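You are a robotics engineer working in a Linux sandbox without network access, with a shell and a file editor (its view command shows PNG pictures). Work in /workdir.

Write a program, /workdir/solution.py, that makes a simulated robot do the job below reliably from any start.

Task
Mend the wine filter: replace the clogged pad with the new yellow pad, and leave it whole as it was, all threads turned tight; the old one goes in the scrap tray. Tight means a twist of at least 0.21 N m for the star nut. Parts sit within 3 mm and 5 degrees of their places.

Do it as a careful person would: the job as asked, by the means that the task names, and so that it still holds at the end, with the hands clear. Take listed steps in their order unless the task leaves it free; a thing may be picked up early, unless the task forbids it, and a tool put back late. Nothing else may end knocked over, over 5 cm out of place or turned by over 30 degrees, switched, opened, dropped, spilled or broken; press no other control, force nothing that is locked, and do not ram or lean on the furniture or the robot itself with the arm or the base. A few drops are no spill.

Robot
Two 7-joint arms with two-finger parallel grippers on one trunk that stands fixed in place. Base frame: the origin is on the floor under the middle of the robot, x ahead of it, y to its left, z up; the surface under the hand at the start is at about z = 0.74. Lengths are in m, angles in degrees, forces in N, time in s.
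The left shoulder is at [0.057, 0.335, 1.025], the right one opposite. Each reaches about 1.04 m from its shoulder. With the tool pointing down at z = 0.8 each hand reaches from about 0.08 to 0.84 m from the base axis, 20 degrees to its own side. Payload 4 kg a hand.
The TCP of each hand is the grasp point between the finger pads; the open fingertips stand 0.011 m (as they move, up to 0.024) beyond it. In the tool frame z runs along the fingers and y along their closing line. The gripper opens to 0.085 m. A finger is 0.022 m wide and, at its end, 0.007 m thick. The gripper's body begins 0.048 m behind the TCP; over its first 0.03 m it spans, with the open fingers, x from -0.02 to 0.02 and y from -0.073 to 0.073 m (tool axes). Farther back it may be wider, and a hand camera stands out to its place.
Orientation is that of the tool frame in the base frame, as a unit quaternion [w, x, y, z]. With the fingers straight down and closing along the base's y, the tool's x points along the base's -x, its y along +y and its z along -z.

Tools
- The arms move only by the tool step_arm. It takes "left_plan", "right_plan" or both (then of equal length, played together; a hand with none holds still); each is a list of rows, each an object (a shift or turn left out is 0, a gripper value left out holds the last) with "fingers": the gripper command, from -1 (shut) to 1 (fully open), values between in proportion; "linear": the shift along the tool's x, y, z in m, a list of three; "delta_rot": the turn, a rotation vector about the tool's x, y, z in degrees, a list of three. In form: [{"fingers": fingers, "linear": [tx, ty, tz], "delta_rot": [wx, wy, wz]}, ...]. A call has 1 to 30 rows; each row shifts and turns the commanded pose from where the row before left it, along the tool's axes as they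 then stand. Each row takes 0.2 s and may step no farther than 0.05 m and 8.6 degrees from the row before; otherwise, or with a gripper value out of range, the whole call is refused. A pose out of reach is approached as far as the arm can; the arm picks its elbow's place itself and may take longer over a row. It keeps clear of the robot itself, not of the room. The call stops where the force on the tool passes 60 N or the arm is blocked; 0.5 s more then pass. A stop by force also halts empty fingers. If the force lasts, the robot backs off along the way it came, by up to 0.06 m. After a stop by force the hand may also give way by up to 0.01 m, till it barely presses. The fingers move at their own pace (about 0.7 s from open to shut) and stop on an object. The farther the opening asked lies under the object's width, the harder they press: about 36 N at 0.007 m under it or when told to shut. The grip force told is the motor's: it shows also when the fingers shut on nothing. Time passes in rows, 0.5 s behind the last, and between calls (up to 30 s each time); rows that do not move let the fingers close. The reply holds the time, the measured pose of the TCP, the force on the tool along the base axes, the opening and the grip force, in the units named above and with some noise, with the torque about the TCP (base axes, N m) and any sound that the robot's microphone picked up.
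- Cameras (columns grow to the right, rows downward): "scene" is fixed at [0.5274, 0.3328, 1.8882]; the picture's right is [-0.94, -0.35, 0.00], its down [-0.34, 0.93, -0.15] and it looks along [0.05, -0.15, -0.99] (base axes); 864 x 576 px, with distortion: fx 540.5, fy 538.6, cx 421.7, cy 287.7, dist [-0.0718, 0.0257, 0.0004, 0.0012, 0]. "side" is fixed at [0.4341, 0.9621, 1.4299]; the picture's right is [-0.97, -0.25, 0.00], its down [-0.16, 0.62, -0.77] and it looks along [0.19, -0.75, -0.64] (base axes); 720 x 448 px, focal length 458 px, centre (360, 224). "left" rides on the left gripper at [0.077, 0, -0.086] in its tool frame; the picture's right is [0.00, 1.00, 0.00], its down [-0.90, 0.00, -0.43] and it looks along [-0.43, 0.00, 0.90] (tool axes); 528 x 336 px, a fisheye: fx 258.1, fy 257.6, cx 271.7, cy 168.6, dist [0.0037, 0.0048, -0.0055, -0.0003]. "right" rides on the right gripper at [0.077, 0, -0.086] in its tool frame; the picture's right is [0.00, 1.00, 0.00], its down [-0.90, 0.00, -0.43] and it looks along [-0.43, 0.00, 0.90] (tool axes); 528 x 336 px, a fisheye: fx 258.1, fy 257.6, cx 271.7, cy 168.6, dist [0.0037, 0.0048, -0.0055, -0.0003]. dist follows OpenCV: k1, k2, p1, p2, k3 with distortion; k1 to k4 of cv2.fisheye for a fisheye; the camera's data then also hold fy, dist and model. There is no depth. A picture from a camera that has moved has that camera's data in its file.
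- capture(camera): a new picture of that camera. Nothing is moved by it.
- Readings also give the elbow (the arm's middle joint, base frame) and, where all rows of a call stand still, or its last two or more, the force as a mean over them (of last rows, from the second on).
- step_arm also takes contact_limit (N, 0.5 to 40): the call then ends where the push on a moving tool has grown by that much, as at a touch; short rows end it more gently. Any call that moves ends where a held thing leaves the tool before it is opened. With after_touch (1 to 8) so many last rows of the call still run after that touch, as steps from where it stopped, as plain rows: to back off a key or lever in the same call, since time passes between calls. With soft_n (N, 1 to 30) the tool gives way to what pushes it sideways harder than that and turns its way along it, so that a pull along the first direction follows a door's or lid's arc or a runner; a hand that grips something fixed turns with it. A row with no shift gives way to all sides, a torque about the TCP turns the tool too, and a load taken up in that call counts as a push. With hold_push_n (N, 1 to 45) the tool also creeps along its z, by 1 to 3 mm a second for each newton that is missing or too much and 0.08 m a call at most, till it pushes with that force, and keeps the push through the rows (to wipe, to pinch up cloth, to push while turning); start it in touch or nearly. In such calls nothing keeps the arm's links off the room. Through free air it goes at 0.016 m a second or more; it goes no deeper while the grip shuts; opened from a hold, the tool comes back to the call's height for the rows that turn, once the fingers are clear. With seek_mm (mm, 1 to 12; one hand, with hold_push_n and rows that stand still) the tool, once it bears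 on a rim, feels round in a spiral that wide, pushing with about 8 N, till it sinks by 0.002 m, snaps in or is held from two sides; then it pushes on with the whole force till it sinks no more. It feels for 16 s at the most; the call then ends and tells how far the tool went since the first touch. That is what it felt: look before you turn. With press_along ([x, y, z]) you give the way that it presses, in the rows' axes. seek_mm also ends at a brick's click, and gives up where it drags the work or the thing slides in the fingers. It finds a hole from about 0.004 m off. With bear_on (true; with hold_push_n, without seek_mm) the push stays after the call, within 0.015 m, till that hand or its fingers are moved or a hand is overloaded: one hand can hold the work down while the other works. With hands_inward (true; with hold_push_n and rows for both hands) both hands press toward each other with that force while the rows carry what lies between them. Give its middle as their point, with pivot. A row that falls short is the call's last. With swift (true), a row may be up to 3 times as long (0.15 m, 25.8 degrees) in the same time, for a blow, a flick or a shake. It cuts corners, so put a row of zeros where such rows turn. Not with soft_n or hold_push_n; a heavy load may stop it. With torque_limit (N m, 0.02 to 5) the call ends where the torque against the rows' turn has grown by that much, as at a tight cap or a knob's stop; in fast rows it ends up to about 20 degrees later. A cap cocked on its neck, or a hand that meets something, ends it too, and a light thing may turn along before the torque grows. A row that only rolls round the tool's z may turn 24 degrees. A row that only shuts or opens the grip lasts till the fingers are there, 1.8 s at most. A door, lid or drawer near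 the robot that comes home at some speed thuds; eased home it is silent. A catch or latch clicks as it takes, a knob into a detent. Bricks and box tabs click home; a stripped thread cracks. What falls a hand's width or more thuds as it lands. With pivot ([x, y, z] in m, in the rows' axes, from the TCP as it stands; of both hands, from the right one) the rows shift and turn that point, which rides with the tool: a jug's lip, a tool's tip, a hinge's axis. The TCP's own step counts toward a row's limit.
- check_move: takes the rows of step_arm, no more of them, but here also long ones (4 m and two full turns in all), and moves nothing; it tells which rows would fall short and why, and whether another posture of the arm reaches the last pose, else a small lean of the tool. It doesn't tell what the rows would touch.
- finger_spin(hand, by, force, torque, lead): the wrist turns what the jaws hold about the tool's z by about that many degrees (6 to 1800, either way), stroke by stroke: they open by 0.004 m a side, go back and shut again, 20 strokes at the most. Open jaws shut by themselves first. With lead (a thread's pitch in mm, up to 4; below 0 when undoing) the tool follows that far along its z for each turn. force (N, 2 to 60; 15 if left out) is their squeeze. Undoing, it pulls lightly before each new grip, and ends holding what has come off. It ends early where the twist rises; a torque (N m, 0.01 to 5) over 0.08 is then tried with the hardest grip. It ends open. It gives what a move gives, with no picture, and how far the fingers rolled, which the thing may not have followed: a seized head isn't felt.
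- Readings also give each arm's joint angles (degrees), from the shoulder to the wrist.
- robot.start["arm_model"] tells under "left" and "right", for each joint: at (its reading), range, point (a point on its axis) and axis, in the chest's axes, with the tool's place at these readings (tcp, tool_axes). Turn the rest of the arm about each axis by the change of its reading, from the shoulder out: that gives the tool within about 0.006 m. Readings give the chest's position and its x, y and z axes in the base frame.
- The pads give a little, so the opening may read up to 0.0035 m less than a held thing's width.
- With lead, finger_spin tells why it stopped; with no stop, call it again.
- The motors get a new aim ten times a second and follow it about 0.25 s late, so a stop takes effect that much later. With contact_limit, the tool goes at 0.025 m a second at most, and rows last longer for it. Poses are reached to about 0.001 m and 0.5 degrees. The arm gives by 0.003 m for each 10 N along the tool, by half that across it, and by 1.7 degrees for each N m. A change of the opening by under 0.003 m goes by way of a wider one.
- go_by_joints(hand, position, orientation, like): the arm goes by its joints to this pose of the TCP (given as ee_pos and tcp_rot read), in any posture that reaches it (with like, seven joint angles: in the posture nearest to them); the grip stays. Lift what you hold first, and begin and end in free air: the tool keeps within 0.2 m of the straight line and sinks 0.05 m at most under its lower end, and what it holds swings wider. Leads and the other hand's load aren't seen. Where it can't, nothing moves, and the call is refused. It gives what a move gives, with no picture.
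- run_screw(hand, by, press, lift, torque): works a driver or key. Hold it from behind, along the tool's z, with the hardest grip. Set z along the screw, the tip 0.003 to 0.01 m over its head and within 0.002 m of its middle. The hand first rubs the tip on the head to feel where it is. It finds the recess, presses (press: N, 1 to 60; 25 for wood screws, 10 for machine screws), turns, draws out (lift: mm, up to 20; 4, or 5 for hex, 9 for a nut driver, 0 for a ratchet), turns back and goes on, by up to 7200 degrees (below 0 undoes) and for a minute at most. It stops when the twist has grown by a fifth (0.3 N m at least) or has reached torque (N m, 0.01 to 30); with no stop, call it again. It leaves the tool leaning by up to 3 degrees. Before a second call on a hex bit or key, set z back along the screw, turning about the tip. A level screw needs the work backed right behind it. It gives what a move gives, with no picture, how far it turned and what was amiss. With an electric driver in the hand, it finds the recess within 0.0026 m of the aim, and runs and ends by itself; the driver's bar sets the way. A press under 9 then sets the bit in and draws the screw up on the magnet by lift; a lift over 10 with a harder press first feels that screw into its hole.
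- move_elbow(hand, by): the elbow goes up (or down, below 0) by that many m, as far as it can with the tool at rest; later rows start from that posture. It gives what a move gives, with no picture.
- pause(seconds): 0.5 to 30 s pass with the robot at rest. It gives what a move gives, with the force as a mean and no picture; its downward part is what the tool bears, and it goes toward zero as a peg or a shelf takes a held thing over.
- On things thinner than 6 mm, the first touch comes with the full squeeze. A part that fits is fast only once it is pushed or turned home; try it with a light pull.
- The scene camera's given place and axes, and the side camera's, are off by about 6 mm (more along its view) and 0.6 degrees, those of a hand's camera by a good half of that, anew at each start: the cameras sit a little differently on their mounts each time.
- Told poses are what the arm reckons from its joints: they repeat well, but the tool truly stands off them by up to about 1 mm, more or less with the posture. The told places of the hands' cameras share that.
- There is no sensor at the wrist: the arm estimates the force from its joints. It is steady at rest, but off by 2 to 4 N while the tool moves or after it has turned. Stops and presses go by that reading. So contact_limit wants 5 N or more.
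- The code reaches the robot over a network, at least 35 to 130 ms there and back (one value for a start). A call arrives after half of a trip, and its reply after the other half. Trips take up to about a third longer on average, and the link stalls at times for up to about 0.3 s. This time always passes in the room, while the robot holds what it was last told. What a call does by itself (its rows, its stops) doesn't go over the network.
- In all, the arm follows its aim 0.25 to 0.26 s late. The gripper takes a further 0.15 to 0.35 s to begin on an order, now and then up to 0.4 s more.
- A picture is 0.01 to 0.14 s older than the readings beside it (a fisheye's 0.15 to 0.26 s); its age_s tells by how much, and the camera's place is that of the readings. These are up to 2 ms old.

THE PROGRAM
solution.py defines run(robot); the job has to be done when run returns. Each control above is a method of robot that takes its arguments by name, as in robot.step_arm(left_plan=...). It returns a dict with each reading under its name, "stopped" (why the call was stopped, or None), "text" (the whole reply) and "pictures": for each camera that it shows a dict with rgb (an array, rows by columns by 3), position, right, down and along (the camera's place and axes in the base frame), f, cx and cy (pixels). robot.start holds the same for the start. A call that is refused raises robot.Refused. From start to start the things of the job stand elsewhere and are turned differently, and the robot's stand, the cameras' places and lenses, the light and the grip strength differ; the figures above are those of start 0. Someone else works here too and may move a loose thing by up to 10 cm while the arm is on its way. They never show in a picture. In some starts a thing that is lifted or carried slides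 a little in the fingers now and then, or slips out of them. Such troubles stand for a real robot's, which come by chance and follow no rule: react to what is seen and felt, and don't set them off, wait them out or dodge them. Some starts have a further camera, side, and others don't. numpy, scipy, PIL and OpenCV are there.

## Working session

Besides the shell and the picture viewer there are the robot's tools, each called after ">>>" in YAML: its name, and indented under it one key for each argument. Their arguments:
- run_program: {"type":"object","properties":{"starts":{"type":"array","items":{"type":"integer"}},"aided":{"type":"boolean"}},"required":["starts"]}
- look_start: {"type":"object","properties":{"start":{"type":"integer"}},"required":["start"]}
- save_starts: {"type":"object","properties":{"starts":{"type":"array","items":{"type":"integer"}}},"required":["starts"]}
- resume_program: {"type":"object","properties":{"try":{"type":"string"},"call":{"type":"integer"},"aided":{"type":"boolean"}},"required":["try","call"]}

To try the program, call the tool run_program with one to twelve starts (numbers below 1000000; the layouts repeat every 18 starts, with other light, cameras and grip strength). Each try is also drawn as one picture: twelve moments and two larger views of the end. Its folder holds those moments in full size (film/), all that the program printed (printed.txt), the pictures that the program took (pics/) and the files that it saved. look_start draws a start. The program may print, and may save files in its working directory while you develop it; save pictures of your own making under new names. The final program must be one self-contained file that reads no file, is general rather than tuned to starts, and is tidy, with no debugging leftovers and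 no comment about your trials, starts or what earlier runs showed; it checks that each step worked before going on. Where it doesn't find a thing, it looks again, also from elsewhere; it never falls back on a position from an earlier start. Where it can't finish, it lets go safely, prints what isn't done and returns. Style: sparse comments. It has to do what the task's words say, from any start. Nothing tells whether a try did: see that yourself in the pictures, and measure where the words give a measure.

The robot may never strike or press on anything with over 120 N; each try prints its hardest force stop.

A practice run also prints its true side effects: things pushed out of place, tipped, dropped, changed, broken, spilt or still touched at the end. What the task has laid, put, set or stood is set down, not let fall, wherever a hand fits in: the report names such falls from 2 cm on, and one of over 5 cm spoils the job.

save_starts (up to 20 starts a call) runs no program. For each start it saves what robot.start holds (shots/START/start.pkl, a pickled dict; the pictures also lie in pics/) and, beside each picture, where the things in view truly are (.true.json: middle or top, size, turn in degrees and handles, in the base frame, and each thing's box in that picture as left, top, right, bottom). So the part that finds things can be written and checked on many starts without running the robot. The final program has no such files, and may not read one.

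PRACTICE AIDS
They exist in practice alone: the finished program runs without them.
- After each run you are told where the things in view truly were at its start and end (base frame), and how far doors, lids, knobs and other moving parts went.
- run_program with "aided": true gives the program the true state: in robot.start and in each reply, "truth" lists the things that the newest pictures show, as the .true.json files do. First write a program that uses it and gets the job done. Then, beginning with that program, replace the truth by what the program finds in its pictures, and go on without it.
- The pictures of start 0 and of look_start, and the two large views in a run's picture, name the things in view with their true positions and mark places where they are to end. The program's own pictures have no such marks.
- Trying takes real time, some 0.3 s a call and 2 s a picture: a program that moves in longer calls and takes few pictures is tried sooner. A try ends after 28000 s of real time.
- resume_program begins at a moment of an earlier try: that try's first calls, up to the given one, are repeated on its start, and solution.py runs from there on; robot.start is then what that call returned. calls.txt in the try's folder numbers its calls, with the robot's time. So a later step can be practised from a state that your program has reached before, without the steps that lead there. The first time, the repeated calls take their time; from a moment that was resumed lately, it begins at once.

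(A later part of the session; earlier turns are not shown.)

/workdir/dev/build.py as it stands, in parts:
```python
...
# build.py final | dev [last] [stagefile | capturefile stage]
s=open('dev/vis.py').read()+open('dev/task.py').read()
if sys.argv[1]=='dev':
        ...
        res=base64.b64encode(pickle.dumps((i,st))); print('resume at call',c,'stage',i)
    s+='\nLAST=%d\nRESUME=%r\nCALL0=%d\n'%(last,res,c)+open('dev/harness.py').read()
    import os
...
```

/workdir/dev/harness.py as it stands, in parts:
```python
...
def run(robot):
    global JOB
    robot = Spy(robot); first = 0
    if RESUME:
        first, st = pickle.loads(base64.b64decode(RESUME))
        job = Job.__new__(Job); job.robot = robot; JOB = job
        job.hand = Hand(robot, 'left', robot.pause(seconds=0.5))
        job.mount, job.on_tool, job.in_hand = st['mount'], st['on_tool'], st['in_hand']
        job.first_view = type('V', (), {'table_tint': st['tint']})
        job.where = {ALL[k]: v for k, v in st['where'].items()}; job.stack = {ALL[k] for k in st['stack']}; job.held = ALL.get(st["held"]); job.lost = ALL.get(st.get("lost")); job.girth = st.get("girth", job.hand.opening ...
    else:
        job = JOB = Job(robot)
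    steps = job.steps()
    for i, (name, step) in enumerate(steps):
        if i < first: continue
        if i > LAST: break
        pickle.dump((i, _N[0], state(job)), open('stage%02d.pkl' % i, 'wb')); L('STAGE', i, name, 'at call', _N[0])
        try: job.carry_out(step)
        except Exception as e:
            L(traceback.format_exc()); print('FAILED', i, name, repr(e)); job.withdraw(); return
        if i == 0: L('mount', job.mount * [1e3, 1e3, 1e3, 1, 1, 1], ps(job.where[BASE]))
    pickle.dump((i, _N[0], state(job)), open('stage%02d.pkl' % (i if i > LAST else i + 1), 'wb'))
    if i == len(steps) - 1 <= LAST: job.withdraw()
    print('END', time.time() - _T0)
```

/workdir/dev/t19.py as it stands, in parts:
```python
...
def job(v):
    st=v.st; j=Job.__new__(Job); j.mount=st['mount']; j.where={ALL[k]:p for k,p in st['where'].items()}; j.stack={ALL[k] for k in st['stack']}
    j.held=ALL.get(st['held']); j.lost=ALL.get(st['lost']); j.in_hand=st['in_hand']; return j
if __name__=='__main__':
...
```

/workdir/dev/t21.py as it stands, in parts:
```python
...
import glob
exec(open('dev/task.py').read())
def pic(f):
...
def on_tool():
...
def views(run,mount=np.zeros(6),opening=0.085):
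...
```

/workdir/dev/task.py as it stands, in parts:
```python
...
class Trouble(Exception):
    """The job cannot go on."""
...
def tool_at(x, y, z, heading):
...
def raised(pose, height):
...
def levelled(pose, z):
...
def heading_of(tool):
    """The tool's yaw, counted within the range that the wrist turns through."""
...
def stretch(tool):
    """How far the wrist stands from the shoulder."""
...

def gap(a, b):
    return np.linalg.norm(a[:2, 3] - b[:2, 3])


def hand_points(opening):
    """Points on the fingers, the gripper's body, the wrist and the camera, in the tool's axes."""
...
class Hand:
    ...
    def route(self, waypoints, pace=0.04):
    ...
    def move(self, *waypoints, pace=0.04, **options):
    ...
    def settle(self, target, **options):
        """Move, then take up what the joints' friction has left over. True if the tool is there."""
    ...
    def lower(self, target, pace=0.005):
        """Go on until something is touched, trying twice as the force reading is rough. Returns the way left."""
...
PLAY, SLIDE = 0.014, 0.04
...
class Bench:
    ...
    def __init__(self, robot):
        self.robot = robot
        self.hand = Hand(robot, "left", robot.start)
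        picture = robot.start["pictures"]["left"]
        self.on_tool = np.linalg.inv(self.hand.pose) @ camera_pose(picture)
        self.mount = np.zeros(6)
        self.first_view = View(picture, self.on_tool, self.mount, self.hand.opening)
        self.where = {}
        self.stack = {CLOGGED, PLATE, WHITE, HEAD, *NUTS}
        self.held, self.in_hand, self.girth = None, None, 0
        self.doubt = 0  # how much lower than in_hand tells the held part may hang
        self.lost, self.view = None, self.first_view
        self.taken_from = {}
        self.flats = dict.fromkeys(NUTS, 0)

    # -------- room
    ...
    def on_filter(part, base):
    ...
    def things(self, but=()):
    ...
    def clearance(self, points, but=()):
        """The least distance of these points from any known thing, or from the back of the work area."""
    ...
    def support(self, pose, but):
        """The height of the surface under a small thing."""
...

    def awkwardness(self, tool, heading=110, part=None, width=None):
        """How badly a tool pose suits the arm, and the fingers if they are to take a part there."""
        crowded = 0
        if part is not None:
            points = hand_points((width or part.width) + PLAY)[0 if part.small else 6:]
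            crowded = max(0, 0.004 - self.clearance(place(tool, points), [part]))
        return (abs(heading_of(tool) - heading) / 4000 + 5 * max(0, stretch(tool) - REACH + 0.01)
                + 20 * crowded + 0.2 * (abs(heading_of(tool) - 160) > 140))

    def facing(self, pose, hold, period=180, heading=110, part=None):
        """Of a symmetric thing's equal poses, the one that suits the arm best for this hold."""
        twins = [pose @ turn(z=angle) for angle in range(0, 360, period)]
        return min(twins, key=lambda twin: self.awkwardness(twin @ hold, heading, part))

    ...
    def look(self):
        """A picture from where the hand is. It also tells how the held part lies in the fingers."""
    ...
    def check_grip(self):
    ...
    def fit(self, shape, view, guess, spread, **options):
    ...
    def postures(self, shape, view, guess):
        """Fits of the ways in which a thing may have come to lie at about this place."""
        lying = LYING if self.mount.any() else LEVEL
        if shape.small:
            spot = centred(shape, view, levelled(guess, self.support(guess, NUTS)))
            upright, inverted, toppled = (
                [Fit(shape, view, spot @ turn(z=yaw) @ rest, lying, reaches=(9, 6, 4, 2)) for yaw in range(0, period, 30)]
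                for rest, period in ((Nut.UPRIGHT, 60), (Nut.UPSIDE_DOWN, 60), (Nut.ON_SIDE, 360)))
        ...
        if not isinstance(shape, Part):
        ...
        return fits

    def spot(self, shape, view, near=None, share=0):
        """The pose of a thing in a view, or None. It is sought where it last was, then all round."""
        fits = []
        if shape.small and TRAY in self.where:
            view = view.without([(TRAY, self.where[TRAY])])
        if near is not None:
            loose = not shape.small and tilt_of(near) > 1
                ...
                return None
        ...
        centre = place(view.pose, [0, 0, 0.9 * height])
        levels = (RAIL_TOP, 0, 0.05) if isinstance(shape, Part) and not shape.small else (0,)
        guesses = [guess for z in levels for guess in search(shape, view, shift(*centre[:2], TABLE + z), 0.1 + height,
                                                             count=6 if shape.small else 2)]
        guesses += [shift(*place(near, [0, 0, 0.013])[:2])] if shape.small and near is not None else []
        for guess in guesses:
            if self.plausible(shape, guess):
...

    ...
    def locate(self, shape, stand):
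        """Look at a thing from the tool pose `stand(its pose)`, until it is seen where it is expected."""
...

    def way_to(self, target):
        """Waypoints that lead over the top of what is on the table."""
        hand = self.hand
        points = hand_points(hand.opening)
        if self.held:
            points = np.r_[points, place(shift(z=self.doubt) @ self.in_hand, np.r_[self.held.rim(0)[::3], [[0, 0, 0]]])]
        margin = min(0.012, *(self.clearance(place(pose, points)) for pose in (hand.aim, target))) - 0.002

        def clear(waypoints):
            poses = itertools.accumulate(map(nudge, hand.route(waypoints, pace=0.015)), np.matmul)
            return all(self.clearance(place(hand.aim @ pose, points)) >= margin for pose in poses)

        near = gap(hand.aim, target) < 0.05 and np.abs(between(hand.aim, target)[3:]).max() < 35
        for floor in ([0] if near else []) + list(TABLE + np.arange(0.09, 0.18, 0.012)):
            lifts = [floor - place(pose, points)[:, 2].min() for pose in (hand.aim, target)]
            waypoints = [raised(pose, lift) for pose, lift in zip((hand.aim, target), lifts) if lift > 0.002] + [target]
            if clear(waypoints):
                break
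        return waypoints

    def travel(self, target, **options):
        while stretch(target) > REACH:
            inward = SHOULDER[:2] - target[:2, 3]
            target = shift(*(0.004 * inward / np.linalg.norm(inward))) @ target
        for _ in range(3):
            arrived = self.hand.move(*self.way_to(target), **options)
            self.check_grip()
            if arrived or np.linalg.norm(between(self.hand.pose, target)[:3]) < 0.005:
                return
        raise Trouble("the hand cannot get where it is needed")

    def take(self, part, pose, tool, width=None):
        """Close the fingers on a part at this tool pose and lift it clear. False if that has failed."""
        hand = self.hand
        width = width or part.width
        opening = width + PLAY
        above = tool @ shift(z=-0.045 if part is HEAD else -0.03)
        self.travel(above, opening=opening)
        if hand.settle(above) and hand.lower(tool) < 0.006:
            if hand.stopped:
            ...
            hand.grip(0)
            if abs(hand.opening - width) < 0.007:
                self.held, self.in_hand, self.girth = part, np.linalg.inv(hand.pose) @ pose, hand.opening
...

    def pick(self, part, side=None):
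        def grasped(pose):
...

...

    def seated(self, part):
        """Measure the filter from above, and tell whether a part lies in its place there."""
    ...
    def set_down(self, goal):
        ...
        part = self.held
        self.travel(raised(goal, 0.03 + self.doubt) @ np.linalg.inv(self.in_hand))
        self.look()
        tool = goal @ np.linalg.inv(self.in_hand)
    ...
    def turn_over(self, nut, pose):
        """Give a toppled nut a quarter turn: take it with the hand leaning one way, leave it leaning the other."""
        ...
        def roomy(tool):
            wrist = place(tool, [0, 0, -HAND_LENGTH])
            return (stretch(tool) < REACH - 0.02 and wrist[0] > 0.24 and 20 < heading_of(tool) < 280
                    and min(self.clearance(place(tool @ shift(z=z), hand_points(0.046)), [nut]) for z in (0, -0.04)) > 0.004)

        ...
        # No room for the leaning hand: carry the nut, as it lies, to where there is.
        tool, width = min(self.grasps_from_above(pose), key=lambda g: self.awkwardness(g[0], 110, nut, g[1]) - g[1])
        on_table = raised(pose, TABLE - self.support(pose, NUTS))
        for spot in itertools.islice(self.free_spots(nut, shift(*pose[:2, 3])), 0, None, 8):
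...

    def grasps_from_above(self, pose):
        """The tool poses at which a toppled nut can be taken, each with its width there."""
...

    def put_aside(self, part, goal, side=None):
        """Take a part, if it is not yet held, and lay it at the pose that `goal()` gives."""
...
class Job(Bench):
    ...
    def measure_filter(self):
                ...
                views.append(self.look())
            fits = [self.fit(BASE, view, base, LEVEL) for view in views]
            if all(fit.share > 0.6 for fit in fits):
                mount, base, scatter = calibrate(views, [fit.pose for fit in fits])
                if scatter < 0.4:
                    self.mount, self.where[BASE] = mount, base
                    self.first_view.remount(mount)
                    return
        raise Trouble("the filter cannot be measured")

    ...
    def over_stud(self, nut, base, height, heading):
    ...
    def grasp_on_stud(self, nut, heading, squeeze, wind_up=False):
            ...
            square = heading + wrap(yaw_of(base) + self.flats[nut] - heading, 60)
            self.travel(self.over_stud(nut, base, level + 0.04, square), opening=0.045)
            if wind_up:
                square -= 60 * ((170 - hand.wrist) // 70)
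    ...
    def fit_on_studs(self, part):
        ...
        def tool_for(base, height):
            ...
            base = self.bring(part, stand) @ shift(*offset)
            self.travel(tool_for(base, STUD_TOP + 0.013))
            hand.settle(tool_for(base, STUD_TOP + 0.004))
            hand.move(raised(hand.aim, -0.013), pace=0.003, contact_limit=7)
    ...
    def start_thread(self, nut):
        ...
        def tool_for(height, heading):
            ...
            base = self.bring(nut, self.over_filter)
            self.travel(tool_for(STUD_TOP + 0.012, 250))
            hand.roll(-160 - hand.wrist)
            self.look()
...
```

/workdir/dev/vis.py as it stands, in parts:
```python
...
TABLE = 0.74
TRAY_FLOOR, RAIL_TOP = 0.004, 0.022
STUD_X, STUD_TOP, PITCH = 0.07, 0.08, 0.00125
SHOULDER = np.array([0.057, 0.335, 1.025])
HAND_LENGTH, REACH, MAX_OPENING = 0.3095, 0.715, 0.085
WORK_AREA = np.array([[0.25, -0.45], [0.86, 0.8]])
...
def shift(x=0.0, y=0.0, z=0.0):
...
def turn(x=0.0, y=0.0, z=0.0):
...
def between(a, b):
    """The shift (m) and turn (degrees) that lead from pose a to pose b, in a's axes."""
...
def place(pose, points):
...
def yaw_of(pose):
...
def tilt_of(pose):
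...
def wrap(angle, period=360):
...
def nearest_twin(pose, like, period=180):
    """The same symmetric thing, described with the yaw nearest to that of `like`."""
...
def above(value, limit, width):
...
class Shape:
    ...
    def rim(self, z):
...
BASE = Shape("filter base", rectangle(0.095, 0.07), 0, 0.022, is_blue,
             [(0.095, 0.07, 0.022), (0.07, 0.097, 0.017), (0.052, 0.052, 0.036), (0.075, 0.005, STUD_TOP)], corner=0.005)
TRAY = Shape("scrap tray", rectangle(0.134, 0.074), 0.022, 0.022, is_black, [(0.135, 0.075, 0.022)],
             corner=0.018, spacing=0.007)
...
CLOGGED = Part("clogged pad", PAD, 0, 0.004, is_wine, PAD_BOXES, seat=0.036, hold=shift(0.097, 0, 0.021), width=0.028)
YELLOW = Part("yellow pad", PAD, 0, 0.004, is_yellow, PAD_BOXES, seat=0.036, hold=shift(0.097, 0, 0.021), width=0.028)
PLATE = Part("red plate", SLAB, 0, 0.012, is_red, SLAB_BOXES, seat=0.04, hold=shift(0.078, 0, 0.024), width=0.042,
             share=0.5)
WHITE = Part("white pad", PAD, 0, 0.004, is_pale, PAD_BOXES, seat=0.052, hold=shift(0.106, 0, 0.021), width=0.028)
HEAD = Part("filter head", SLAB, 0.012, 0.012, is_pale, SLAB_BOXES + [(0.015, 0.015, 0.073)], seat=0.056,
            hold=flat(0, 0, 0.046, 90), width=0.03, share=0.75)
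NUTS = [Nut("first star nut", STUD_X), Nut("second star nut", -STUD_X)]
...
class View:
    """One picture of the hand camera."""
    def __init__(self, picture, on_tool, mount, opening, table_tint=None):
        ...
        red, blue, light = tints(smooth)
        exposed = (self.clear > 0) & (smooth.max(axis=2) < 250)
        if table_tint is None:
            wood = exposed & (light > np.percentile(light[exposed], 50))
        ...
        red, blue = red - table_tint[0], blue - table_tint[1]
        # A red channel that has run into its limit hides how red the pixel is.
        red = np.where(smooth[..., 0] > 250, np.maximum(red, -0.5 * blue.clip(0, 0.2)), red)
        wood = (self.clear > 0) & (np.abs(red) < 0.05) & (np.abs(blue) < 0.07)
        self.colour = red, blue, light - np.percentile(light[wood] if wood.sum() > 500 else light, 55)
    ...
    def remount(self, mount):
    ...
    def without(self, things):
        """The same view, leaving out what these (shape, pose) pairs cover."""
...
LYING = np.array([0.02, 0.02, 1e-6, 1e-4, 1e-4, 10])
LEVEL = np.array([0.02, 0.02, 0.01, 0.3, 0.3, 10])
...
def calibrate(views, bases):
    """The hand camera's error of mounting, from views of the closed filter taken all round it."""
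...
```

View /workdir/pics/m.png

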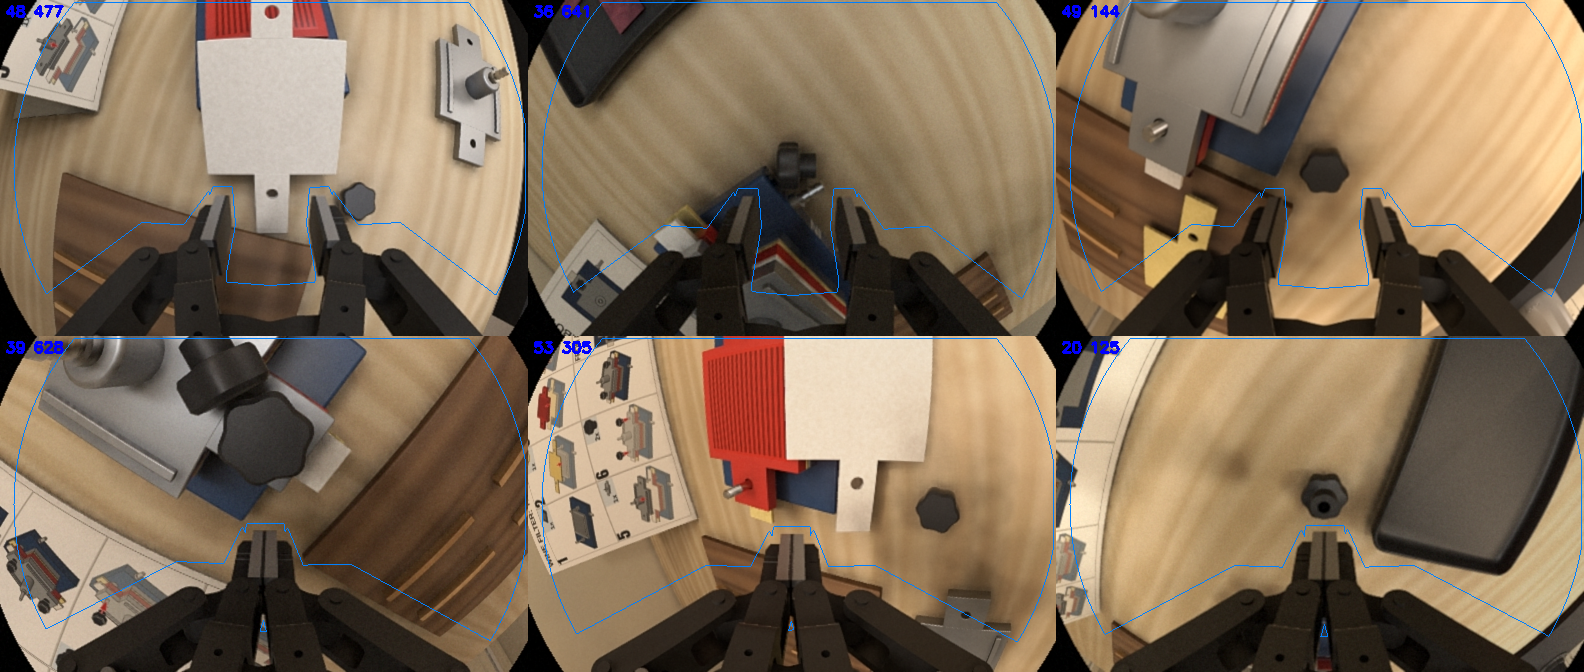

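```bash
cd /workdir && cp dev/task.py dev/task_023.py && cp dev/vis.py dev/vis_023.py && python3 - <<'E'
def sub(f, pairs):
    s=open(f).read()
    for a,b in pairs:
        assert s.count(a)==1,(s.count(a),a)
        s=s.replace(a,b)
    open(f,'w').write(s)
sub('dev/vis.py',[
("HAND_LENGTH, REACH, MAX_OPENING = 0.3095, 0.715, 0.085","HAND_LENGTH, MAX_OPENING = 0.3095, 0.085\nLEAST_REACH, REACH = 0.26, 0.715"),
("[(0.095, 0.07, 0.022), (0.07, 0.097, 0.017), (0.052","[(0.095, 0.07, 0.022), (0.052"),
("        exposed = (self.clear > 0) & (smooth.max(axis=2) < 250)\n","        clipped = smooth > np.percentile(smooth[self.clear > 0], 99.9, axis=0).clip(240) - 5\n        exposed = (self.clear > 0) & ~clipped.any(axis=2)\n"),
("""        # A red channel that has run into its limit hides how red the pixel is.
        red = np.where(smooth[..., 0] > 250, np.maximum(red, -0.5 * blue.clip(0, 0.2)), red)
""","""        # A channel that has run into its limit hides how red, or how yellow, the pixel is.
        red = np.where(clipped[..., 0], np.maximum(red, -0.5 * blue.clip(0, 0.2)), red)
        blue = np.where(clipped[..., 1] & (blue < 0.13), np.minimum(blue, -0.2), blue)
"""),
])
s=open('dev/task.py').read()
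def between_(a,b):
    i=s.index(a); return s[i:s.index(b,i)]
sub('dev/task.py',[
("def gap(a, b):",'''def overreach(tool, margin=0.0):
    return max(0, stretch(tool) - REACH + margin, LEAST_REACH + margin - stretch(tool))


def within_reach(tool):
    """The pose, shifted toward or away from the shoulder as far as the elbow needs."""
    outward = (place(tool, [0, 0, -HAND_LENGTH]) - SHOULDER)[:2]
    step = shift(*outward / np.linalg.norm(outward) * (-0.004 if stretch(tool) > REACH else 0.004))
    while overreach(tool):
        tool = step @ tool
    return tool


def gap(a, b):'''),
("        self.taken_from = {}\n","        self.taken_from = {}\n        self.failed = []  # tool poses at which the part now sought could not be taken\n"),
(between_("    def awkwardness(","    def facing("),'''    def awkwardness(self, tool, heading=110, part=None, width=None):
        """How badly a tool pose suits the arm, and the fingers if they are to take a part there."""
        cost = abs(heading_of(tool) - heading) / 4000 + 0.2 * (abs(heading_of(tool) - 160) > 140) + 5 * overreach(tool, 0.01)
        if part is not None:
            points = place(tool, hand_points((width or part.width) + PLAY)[6 * (part in self.stack):])
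            room = min(self.clearance(points, [part]), points[:, 2].min() - TABLE + 0.007)
            cost += 20 * max(0, 0.004 - room) + 10 * (overreach(tool) > 0.01) + 0.3 * self.failures(tool)
        return cost

    def failures(self, tool):
        return sum(np.all(np.abs(between(tool, other)) < [0.01] * 3 + [10] * 3) for other in self.failed)

'''),
("""        if shape.small and TRAY in self.where:
            view = view.without([(TRAY, self.where[TRAY])])
""","""        if shape.small:
            view = view.without([(thing, pose) for thing, pose in self.things([shape])
                                 if thing is TRAY or thing.small and thing in self.stack])
"""),
("        levels = (RAIL_TOP, 0, 0.05) if isinstance(shape, Part) and not shape.small else (0,)\n",
 "        levels = (0, shape.seat) if shape.small else (RAIL_TOP, 0, 0.05) if isinstance(shape, Part) else (0,)\n"),
("""                                                             count=6 if shape.small else 2)]
""","""                                                             count=6 if shape.small else 2)
                   if not (shape.small and z and self.support(guess, NUTS) == TABLE)]
"""),
(between_("    def way_to(","    def take("),'''    def way_to(self, target):
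        """Waypoints that lead over the top of what is on the table, with room for a held part to sag."""
        hand = self.hand
        points, sag = hand_points(hand.opening), 0
        if self.held:
            points = np.r_[points, place(shift(z=self.doubt) @ self.in_hand, np.r_[self.held.rim(0)[::3], [[0, 0, 0]]])]
            sag = 0.01 + 0.3 * self.held.hold[0, 3]
        margin = min(0.012, *(self.clearance(place(pose, points)) for pose in (hand.aim, target))) - 0.002

        def clear(waypoints):
            poses = itertools.accumulate(map(nudge, hand.route(waypoints, pace=0.015)), np.matmul)
            return all(self.clearance(place(hand.aim @ pose, points)) >= margin for pose in poses)

        corners = [hand.aim, target]
        turning = np.abs(between(*corners)[3:]).max() > 35
        if turning:
            corners[1:1] = [tool_at(*pose[:3, 3], heading_of(pose)) for pose in corners if tilt_of(pose) < 170]
        near = gap(hand.aim, target) < 0.05 and not turning
        for floor in [0] * near + list(TABLE + np.arange(0.09 + sag, 0.18, 0.012)):
            lifts = [max(0, floor - place(pose, points)[:, 2].min()) for pose in corners]
            waypoints = [within_reach(raised(pose, lift)) for pose, lift in zip(corners, lifts)] + [target]
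            if clear(waypoints):
                break
        return waypoints

    def travel(self, target, **options):
        """True if the hand has got there, or as near as it reaches."""
        target = within_reach(target)
        for _ in range(3):
            arrived = self.hand.move(*self.way_to(target), **options)
            self.check_grip()
            if arrived or np.linalg.norm(between(self.hand.pose, target)[:3]) < 0.005:
                return True
        return False

'''),
("""        self.travel(above, opening=opening)
        if hand.settle(above) and hand.lower(tool) < 0.006:""","""        self.failed.append(tool)
        if not self.travel(above, opening=opening):
            return False
        if hand.settle(above) and hand.lower(tool) < 0.006:"""),
("            if abs(hand.opening - width) < 0.007:","            if abs(hand.opening - width) < (0.011 if part.small else 0.007):"),
(between_("    def pick(","    def seated("),'''    def grasps(self, part, pose):
        """The ways to take a part as it lies: the tool's pose, the part's width there, and a penalty."""
        if part.small:
            body = place(pose, np.vstack(part.bodies))
            height = body[:, 2].min() + (part.hold[2, 3] if tilt_of(pose) < 45 else 0.027)
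            first = yaw_of(pose) if abs(pose[2, 2]) > 0.5 else np.degrees(np.arctan2(pose[1, 2], pose[0, 2]))
            for heading in first + np.arange(0, 360, 15):
                local = place(turn(z=-heading), body)
                middle = place(turn(z=heading), (local.min(axis=0) + local.max(axis=0)) / 2)
                yield tool_at(*middle[:2], height, heading), np.ptp(local[:, 1]) - 0.0015, 30 * np.ptp(local[:, 1])
            return
        for twin in (pose, pose @ turn(z=180)):
            tool = twin @ part.hold
            yield tool, part.width, 0
            if tilt_of(pose) > 8:
                # A leaning part can also be taken with the hand more upright.
                down, tips = -tool[2, :3], shift(z=0.019)
                pitch, roll = np.degrees(np.arctan2(down[0], down[2])), np.degrees(np.arcsin(-down[1]))
                for back, limit in itertools.product((0, 0.015 * (part is not HEAD)), (0, 15)):
                    upright = shift(x=back) @ tips @ turn(y=pitch) @ turn(x=np.clip(roll, -limit, limit))
                    yield tool @ upright @ np.linalg.inv(tips), part.width, 0.02 + back + limit / 500

    def best_grasp(self, part, pose, side=None):
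        def cost(grasp):
            tool, width, penalty = grasp
            other_end = side is not None and abs(wrap(heading_of(tool) - heading_of(side @ part.hold))) > 90
            return self.awkwardness(tool, 110, part, width) + penalty + 0.25 * other_end

        return min(self.grasps(part, pose), key=cost)[:2]

    def pick(self, part, side=None):
        """Take a part, if possible by the same end as if it lay at the pose `side`."""
        def stand(pose):
            tool = self.best_grasp(part, pose, side)[0]
            tool = tool_at(*tool[:3, 3], heading_of(tool))
            return raised(tool, 0.06) if part.small else raised(tool, 0.085) @ shift(x=0.025)

        self.failed = []
        for _ in range(12 if part.small else 7):
            if part in self.stack:
                seat = self.on_filter(part, self.where[BASE])
                self.travel(stand(seat))
                pose = self.spot(part, self.look(), seat)
                if pose is None:
                    self.seated(part)
                    continue
            else:
                pose = self.locate(part, stand)
            tool, width = self.best_grasp(part, pose, side)
            if part.small and tilt_of(pose) > 45:
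                self.turn_over(part, pose)
            elif self.take(part, nearest_twin(pose, tool @ np.linalg.inv(part.hold), part.period), tool, width):
                self.failed = []
                return
        raise Trouble(f"the {part.name} cannot be picked up")

'''),
("""        self.travel(raised(goal, 0.03 + self.doubt) @ np.linalg.inv(self.in_hand))
        self.look()""","""        if not self.travel(raised(goal, 0.03 + self.doubt) @ np.linalg.inv(self.in_hand)):
            raise Trouble(f"the {part.name} cannot be carried to its place")
        self.look()"""),
("""            wrist = place(tool, [0, 0, -HAND_LENGTH])
            return (stretch(tool) < REACH - 0.02 and wrist[0] > 0.24 and 20 < heading_of(tool) < 280
""","""            wrist = place(tool, [0, 0, -HAND_LENGTH])
            return (not overreach(tool, 0.03) and wrist[0] > 0.24 and 20 < heading_of(tool) < 280 and not self.failures(tool)
"""),
("        tool, width = min(self.grasps_from_above(pose), key=lambda g: self.awkwardness(g[0], 110, nut, g[1]) - g[1])\n","        tool, width = self.best_grasp(nut, pose)\n"),
(between_("    def grasps_from_above(","    def put_aside("),""),
("""            fits = [self.fit(BASE, view, base, LEVEL) for view in views]
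            if all(fit.share > 0.6 for fit in fits):
                mount, base, scatter = calibrate(views, [fit.pose for fit in fits])
                if scatter < 0.4:
                    self.mount, self.where[BASE] = mount, base
                    self.first_view.remount(mount)
                    return
""","""            mount, base, scatter = calibrate(views, [self.postures(BASE, view, base)[0].pose for view in views])
            fits = [self.fit(BASE, view, base, LYING) for view in views]
            if scatter < 0.4 and all(fit.share > 0.6 and gap(fit.pose, base) < 0.002 for fit in fits):
                self.mount, self.where[BASE] = mount, base
                self.first_view.remount(mount)
                return
"""),
("            self.travel(self.over_stud(nut, base, level + 0.04, square), opening=0.045)\n","            if not self.travel(self.over_stud(nut, base, level + 0.04, square), opening=0.045):\n                continue\n"),
("            self.travel(tool_for(base, STUD_TOP + 0.013))\n","            if not self.travel(tool_for(base, STUD_TOP + 0.013)):\n                continue\n"),
("            self.travel(tool_for(STUD_TOP + 0.012, 250))\n","            if not self.travel(tool_for(STUD_TOP + 0.012, 250)):\n                continue\n"),
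])
s=open('dev/harness.py').read()
s=s.replace("job = Job.__new__(Job); job.robot = robot; JOB = job","job = Job.__new__(Job); job.robot = robot; JOB = job; job.failed = []")
open('dev/harness.py','w').write(s)
s=open('dev/t19.py').read().replace("j.in_hand=st['in_hand'];","j.in_hand=st['in_hand']; j.failed=[]; j.doubt=0;")
open('dev/t19.py','w').write(s)
E
python3 dev/t22.py >/dev/null; cat > dev/t24.py <<'E'
from t21 import *
import os
from multiprocessing import Pool
def one(run):
    first,F=views(run)
    j=Job.__new__(Job); j.mount=np.zeros(6); j.where={}; j.stack={CLOGGED, PLATE, WHITE, HEAD, *NUTS}; j.held=j.lost=None
    b=j.spot(BASE,first)
    if b is None: return run,'none'
    V=[View(pic(f),on_tool(),np.zeros(6),0.085,first.table_tint) for f in F[:6]]
    b2=j.spot(BASE,V[0],b); k=1
    if gap(b2,b)>0.015: b2=j.spot(BASE,V[1],b2); k=2
    V=V[k:k+4]; base=levelled(b2,TABLE)
    m,b,sc=calibrate(V,[j.postures(BASE,v,base)[0].pose for v in V])
    fits=[j.fit(BASE,v,b,LYING) for v in V]
    return run,m*[1e3,1e3,1e3,1,1,1],round(sc,2),[(round(f.share,2),round(gap(f.pose,b)*1e3,1)) for f in fits]
for r in Pool(4).map(one,[os.path.basename(r) for r in sorted(glob.glob('runs/02[123]_start*'))]): print(str(r).replace('np.float64',''))
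E
python3 dev/t24.py
```

```text
('021_start11', array([ 1.  ,  1.39,  0.53,  0.04,  0.27, -0.31]), (0.16), [((1.0), (0.1)), ((1.0), (0.3)), ((1.0), (0.3)), ((1.0), (0.2))])
('021_start15', array([-3.9 ,  1.28, -3.15, -0.15,  0.08, -0.41]), (0.15), [((1.0), (0.2)), ((1.0), (0.1)), ((1.0), (0.2)), ((1.0), (0.1))])
('021_start17', array([ 2.24, -1.88, -3.07, -0.13,  0.31, -0.21]), (0.19), [((1.0), (0.2)), ((1.0), (0.3)), ((1.0), (0.3)), ((1.0), (0.2))])
('021_start19', array([ 2.24,  1.05,  2.97, -0.5 ,  0.37, -0.31]), (0.15), [((1.0), (0.2)), ((1.0), (0.2)), ((1.0), (0.1)), ((1.0), (0.2))])
('021_start20', array([1.89, 1.33, 0.91, 0.05, 0.01, 0.06]), (0.18), [((1.0), (0.1)), ((1.0), (0.4)), ((1.0), (0.7)), ((1.0), (0.2))])
('021_start21', array([-2.36, -0.62, -4.23, -0.25, -0.19, -0.47]), (0.13), [((1.0), (0.1)), ((1.0), (0.0)), ((1.0), (0.1)), ((1.0), (0.2))])
('021_start24', array([-1.41,  2.45,  2.42, -0.36,  0.25, -0.15]), (0.15), [((1.0), (0.2)), ((1.0), (0.1)), ((1.0), (0.2)), ((1.0), (0.1))])
('021_start26', array([-0.76,  0.35, -0.26, -0.37,  0.25, -0.29]), (0.16), [((1.0), (0.0)), ((0.99), (0.2)), ((1.0), (0.1)), ((1.0), (0.3))])
('021_start27', array([-2.24, -0.47, -2.91, -0.33,  0.04, -0.44]), (0.15), [((1.0), (0.2)), ((1.0), (0.1)), ((1.0), (0.3)), ((1.0), (0.0))])
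('021_start34', array([-1.03, -1.11, -2.28,  0.19,  0.47, -0.36]), (0.16), [((1.0), (0.3)), ((1.0), (0.1)), ((1.0), (0.1)), ((1.0), (0.2))])
('021_start4', array([-0.75, -0.95,  1.48, -0.02,  0.17, -0.39]), (0.17), [((1.0), (0.1)), ((1.0), (0.2)), ((1.0), (0.1)), ((1.0), (0.1))])
('021_start5', array([ 0.41,  3.32, -5.28, -0.13, -0.11,  0.15]), (0.15), [((1.0), (0.0)), ((1.0), (0.2)), ((1.0), (0.2)), ((1.0), (0.1))])
('022_start20', array([ 2.14,  1.29,  0.97,  0.06, -0.13,  0.31]), (0.23), [((1.0), (0.0)), ((1.0), (0.6)), ((1.0), (0.8)), ((1.0), (0.3))])
('022_start36', array([ 1.47, -0.23, -2.08, -0.47,  0.12, -0.22]), (0.16), [((1.0), (0.1)), ((0.99), (0.0)), ((1.0), (0.0)), ((1.0), (0.1))])
('022_start37', array([ 2.74,  0.39, -1.02, -0.1 , -0.23,  0.  ]), (0.17), [((1.0), (0.1)), ((0.99), (0.1)), ((1.0), (0.1)), ((1.0), (0.2))])
('022_start39', array([ 3.32,  0.33, -1.66, -0.42,  0.1 , -0.41]), (0.16), [((1.0), (0.1)), ((1.0), (0.2)), ((1.0), (0.2)), ((1.0), (0.1))])
('022_start4', array([-0.7 , -0.66,  0.42, -0.04,  0.1 , -0.21]), (0.15), [((1.0), (0.2)), ((1.0), (0.0)), ((1.0), (0.2)), ((1.0), (0.0))])
('022_start41', array([ 1.43, -2.54,  1.35, -0.65,  0.09, -0.36]), (0.15), [((1.0), (0.2)), ((1.0), (0.2)), ((1.0), (0.1)), ((1.0), (0.0))])
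('022_start43', array([ 2.72,  3.27, -4.23, -0.14, -0.08,  0.05]), (0.13), [((1.0), (0.1)), ((1.0), (0.1)), ((1.0), (0.0)), ((1.0), (0.1))])
('022_start46', array([-2.36,  2.28,  4.92,  0.17,  0.24, -0.35]), (0.18), [((1.0), (0.3)), ((1.0), (0.3)), ((1.0), (0.3)), ((1.0), (0.1))])
('022_start48', array([ 0.38,  0.53, -7.3 , -0.53,  0.15, -0.07]), (0.14), [((1.0), (0.1)), ((1.0), (0.1)), ((1.0), (0.1)), ((1.0), (0.1))])
('022_start49', array([ 0.64,  0.9 , -5.61,  0.02,  0.74, -0.11]), (0.14), [((1.0), (0.2)), ((1.0), (0.3)), ((1.0), (0.3)), ((1.0), (0.1))])
('022_start50', array([-2.73,  3.11, -2.6 ,  0.02, -0.08, -0.16]), (0.13), [((1.0), (0.2)), ((1.0), (0.1)), ((1.0), (0.1)), ((1.0), (0.2))])
('022_start53', array([ 4.26, -0.75, -4.48, -0.2 ,  0.07,  0.39]), (0.19), [((1.0), (0.1)), ((1.0), (0.3)), ((1.0), (0.2)), ((1.0), (0.3))])
('023_start100', array([ 1.51,  0.16, -5.11, -0.03,  0.26, -0.2 ]), (0.13), [((1.0), (0.1)), ((0.98), (0.1)), ((1.0), (0.1)), ((1.0), (0.1))])
('023_start101', array([ 1.36, -2.66, -3.75, -0.07, -0.24,  0.37]), (0.13), [((0.99), (0.1)), ((1.0), (0.1)), ((1.0), (0.1)), ((1.0), (0.1))])
('023_start102', array([ 6.04,  1.74,  7.33,  0.06,  0.04, -0.24]), (0.18), [((1.0), (0.6)), ((1.0), (0.3)), ((1.0), (0.3)), ((1.0), (0.2))])
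('023_start103', array([-3.93, -0.16, -4.48, -0.16,  0.11, -0.33]), (0.13), [((1.0), (0.1)), ((1.0), (0.2)), ((1.0), (0.1)), ((1.0), (0.2))])
('023_start104', array([ 0.52,  2.38, -9.44, -0.01, -0.04,  0.03]), (0.15), [((1.0), (0.1)), ((1.0), (0.2)), ((1.0), (0.2)), ((1.0), (0.2))])
('023_start105', array([ 2.26,  1.17, -3.17, -0.12, -0.01,  0.2 ]), (0.18), [((1.0), (0.2)), ((1.0), (0.3)), ((1.0), (0.3)), ((1.0), (0.1))])
('023_start106', array([-1.76, -0.03, -5.38, -0.29, -0.27, -0.28]), (0.16), [((1.0), (0.1)), ((1.0), (0.1)), ((1.0), (0.3)), ((1.0), (0.1))])
('023_start107', array([ 1.06, -0.55, -1.26, -0.15,  0.29, -0.4 ]), (0.18), [((1.0), (0.0)), ((1.0), (0.2)), ((1.0), (0.3)), ((1.0), (0.2))])
('023_start108', array([-2.7 , -3.03,  3.95, -0.27, -0.24,  0.08]), (0.18), [((1.0), (0.3)), ((0.99), (0.2)), ((1.0), (0.2)), ((1.0), (0.2))])
('023_start109', array([-1.15, -1.48, -7.68, -0.5 ,  0.34, -0.42]), (0.13), [((1.0), (0.1)), ((1.0), (0.0)), ((1.0), (0.0)), ((1.0), (0.1))])
('023_start110', array([ 1.64, -3.  ,  0.92, -0.17, -0.07, -0.24]), (0.15), [((1.0), (0.2)), ((1.0), (0.0)), ((1.0), (0.1)), ((1.0), (0.1))])
('023_start111', array([-3.98, -1.68,  1.94,  0.28,  0.14,  0.29]), (0.14), [((1.0), (0.0)), ((1.0), (0.1)), ((1.0), (0.1)), ((1.0), (0.2))])
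```

View /workdir/pics/m.png

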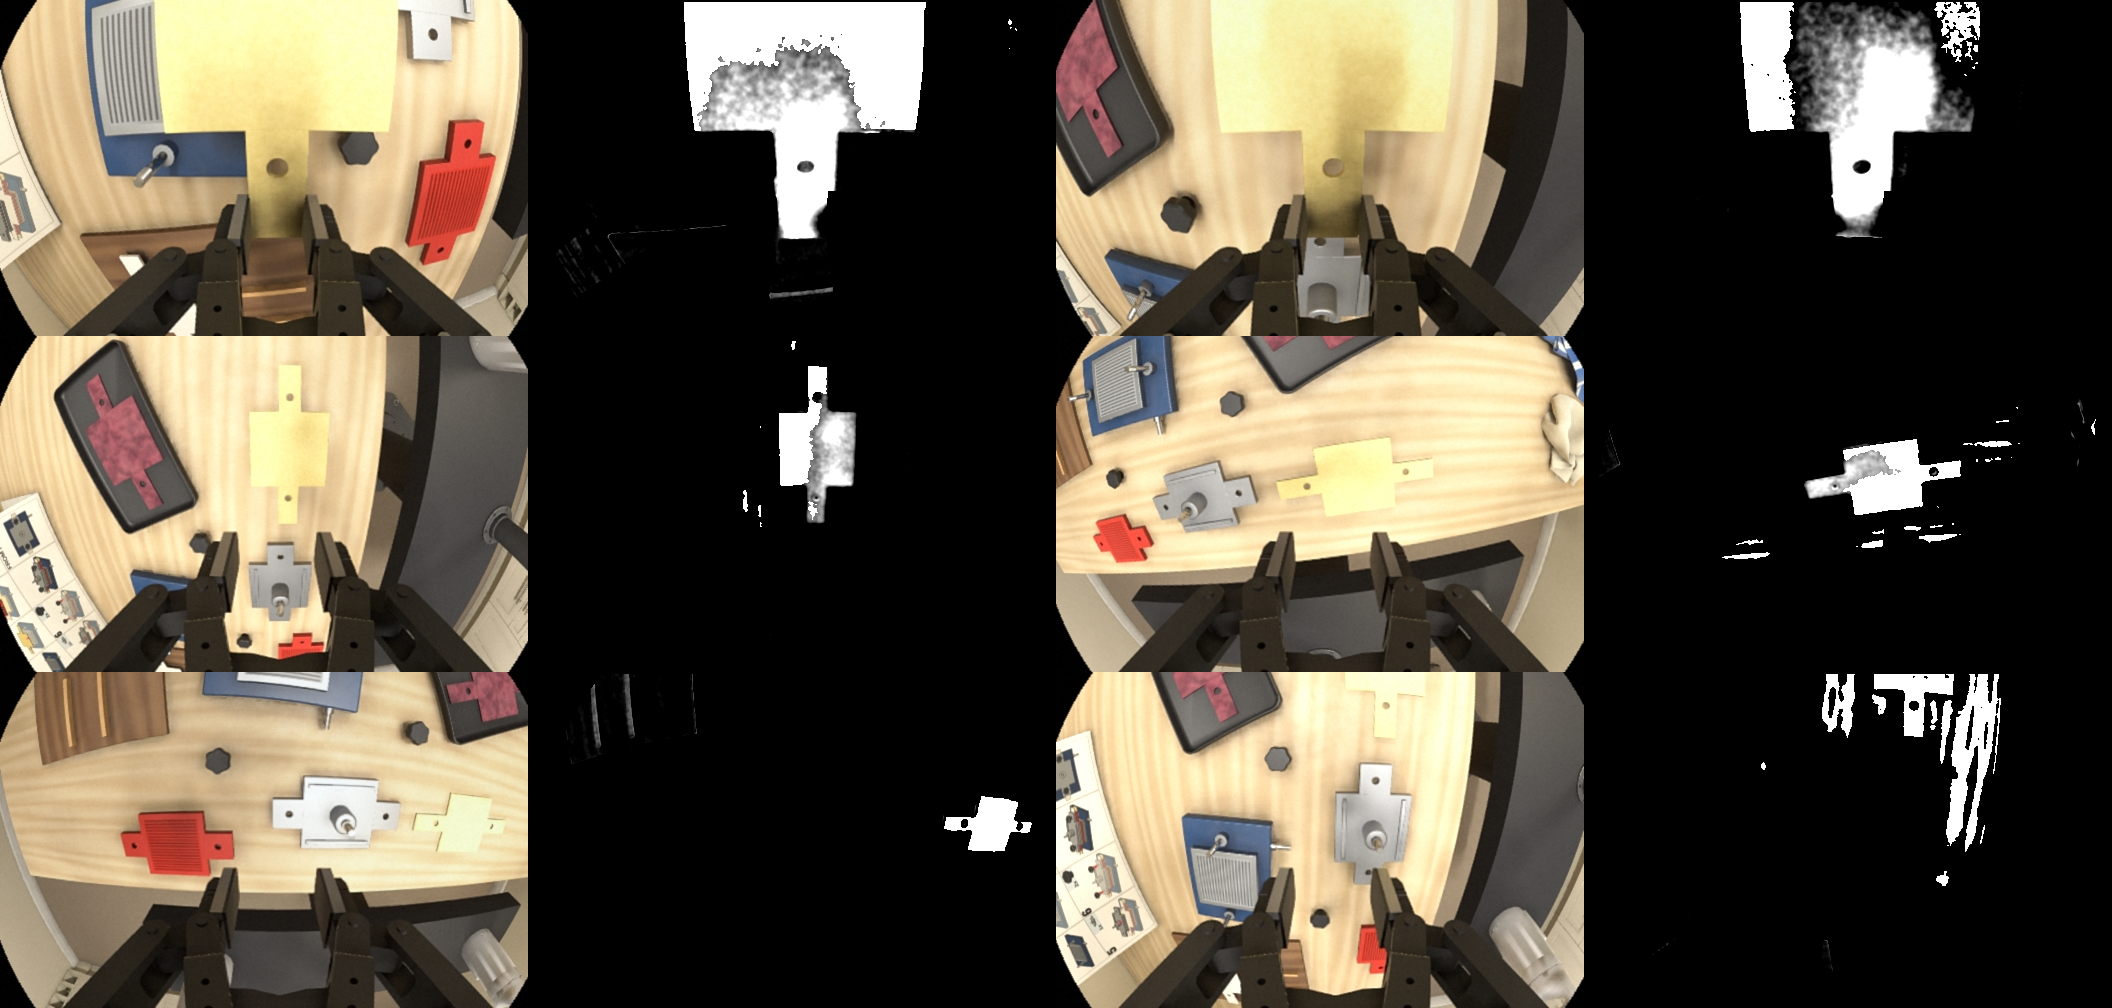

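```bash
cd /workdir && python3 - <<'E'
s=open('dev/vis.py').read()
a=s.index("        clipped = smooth >"); b=s.index("        if table_tint is None")
s=s[:a]+"""        headroom = np.percentile(smooth[self.clear > 0], 99.9, axis=0).clip(240) - smooth
        exposed = (self.clear > 0) & (headroom.min(axis=2) > 5)
"""+s[b:]
s=s.replace("red = np.where(clipped[..., 0],","red = np.where(headroom[..., 0] < 5,")
s=s.replace("blue = np.where(clipped[..., 1] & (blue < 0.13), np.minimum(blue, -0.2), blue)","blue = blue - 0.26 * above(-headroom[..., 1], -11, 20) ** 2 * (blue < 0.13)")
open('dev/vis.py','w').write(s)
E
python3 dev/t22.py > /dev/null; cat dev/t20.py; cat > dev/t25.py <<'E'
# held-part refit and part spotting, old vs new vision, on recorded captures
import sys,glob,os,pickle,re
from multiprocessing import Pool
import numpy as np, cv2
def load(v,t):
    g={}; exec(open(v).read()+open(t).read(),g); return g
G=[load('dev/vis_023.py','dev/task_023.py'),load('dev/vis.py','dev/task.py')]
def one(f):
    d=pickle.load(open(f,'rb')); st=d['state']; p=d['p']; p['rgb']=cv2.imdecode(np.frombuffer(p['png'],np.uint8),1); out=[]
    if not st['held'] or 'nut' in st['held']: return None
    for g in G:
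        ALL={s.name:s for s in [g[k] for k in 'CLOGGED YELLOW PLATE WHITE HEAD'.split()]}
        v=g['View'](p,st['on_tool'],st['mount'],d['opening'],st['tint'])
        fit=g['Fit'](ALL[st['held']],v,v.tool@st['in_hand'],[0.005,0.005,0.004,3,3,3]); out.append(round(float(fit.share),2))
    return f[5:],st['held'],*out
R=[r for r in Pool(8).map(one,sorted(glob.glob('runs/02[012]_start*/c[0-9][0-9][0-9].pkl'))) if r]
for n in set(r[1] for r in R):
    a=np.array([r[2:] for r in R if r[1]==n]); print(n,len(a),np.percentile(a,[0,5,25,50],axis=0).T.round(2).tolist())
for r in R:
    if r[3]<0.72 or r[3]<r[2]-0.05: print(r)
E
python3 dev/t25.py
```

```text
from t19 import *
import glob,re
from multiprocessing import Pool
def one(a):
    run,n=a; v=cap(run,n); j=job(v); out=[]
    if j.held or not j.mount.any(): return out
    for N in NUTS:
        if N in j.stack or N not in j.where: continue
        T=[t for t in v.truth if t['name']=='star nut' and np.hypot(*(t['centre'][:2]-j.where[N][:2,3]))<0.1 and t['centre'][2]<0.76]
        if not T: continue
        t=T[0]; p=v.project(np.array([t['centre']]))[0]
        if not(30<p[1]<200 and 70<p[0]<470): continue
        j.lost=N; t0=time.time(); pose=j.spot(N,v); j.lost=None
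        inv=Fit(N,v,centred(N,v,flat(*t['centre'][:2],TABLE,t['yaw']))@Nut.UPSIDE_DOWN)
        d=np.linalg.norm(v.pose[:3,3]-t['centre'])
        if pose is None: out.append((run,n,t['tilt'],d,None,None,0,bore_contrast(v,inv.pose),time.time()-t0)); continue
        f=Fit(N,v,pose,reaches=(2,2))
        out.append((run,n,t['tilt'],d,round(tilt_of(pose)),np.linalg.norm(place(pose,[0,0,.013])[:2]-t['centre'][:2])*1e3,f.share,bore_contrast(v,inv.pose),time.time()-t0))
    return out
if __name__=='__main__':
    A=[]
    for r in sorted(glob.glob('runs/'+(sys.argv[1] if len(sys.argv)>1 else '02[01]')+'_start*')):
        run=r[5:]; L=open(r+'/log.txt').read().split('\n'); ns=set()
        for l in L:
            m=re.match(r'\s+#(\d+) capture',l)
            if m: n=int(m[1])
            if re.search('spot (first|second|scrap)',l) and n>30: ns.add(n)
        A+=[(run,n) for n in sorted(ns)]
    R=sum(Pool(8).map(one,A),[]); print(len(R))
    for r in R:
        if r[2]>5 or r[4] is None or abs(r[4]-r[2])>10 or r[5]>3 or r[6]<0.8 or r[7]>0.06: print(*['%.2f'%x if isinstance(x,float) else x for x in r])
    print('time',np.mean([r[-1] for r in R]))
white pad 163 [[0.56, 0.67, 0.9, 0.98], [0.56, 0.67, 0.9, 0.98]]
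clogged pad 147 [[0.9, 0.95, 0.98, 1.0], [0.9, 0.95, 0.98, 1.0]]
yellow pad 107 [[0.43, 0.93, 0.97, 0.98], [0.87, 0.95, 0.97, 0.98]]
red plate 170 [[0.89, 0.98, 1.0, 1.0], [0.89, 0.98, 1.0, 1.0]]
filter head 176 [[0.49, 0.84, 0.88, 0.91], [0.49, 0.84, 0.88, 0.91]]
('020_start10/c161.pkl', 'white pad', 0.69, 0.69)
('020_start10/c268.pkl', 'white pad', 0.67, 0.67)
('020_start12/c158.pkl', 'white pad', 0.69, 0.69)
('020_start12/c272.pkl', 'white pad', 0.67, 0.67)
('020_start15/c153.pkl', 'white pad', 0.58, 0.58)
('020_start15/c265.pkl', 'white pad', 0.63, 0.63)
('021_start15/c157.pkl', 'white pad', 0.64, 0.64)
('021_start15/c282.pkl', 'white pad', 0.59, 0.59)
('021_start15/c299.pkl', 'white pad', 0.6, 0.6)
('021_start5/c159.pkl', 'white pad', 0.68, 0.68)
('022_start41/c158.pkl', 'white pad', 0.64, 0.64)
('022_start41/c298.pkl', 'white pad', 0.69, 0.69)
('022_start46/c260.pkl', 'filter head', 0.49, 0.49)
('022_start48/c301.pkl', 'white pad', 0.56, 0.56)
('022_start48/c435.pkl', 'white pad', 0.68, 0.68)
```

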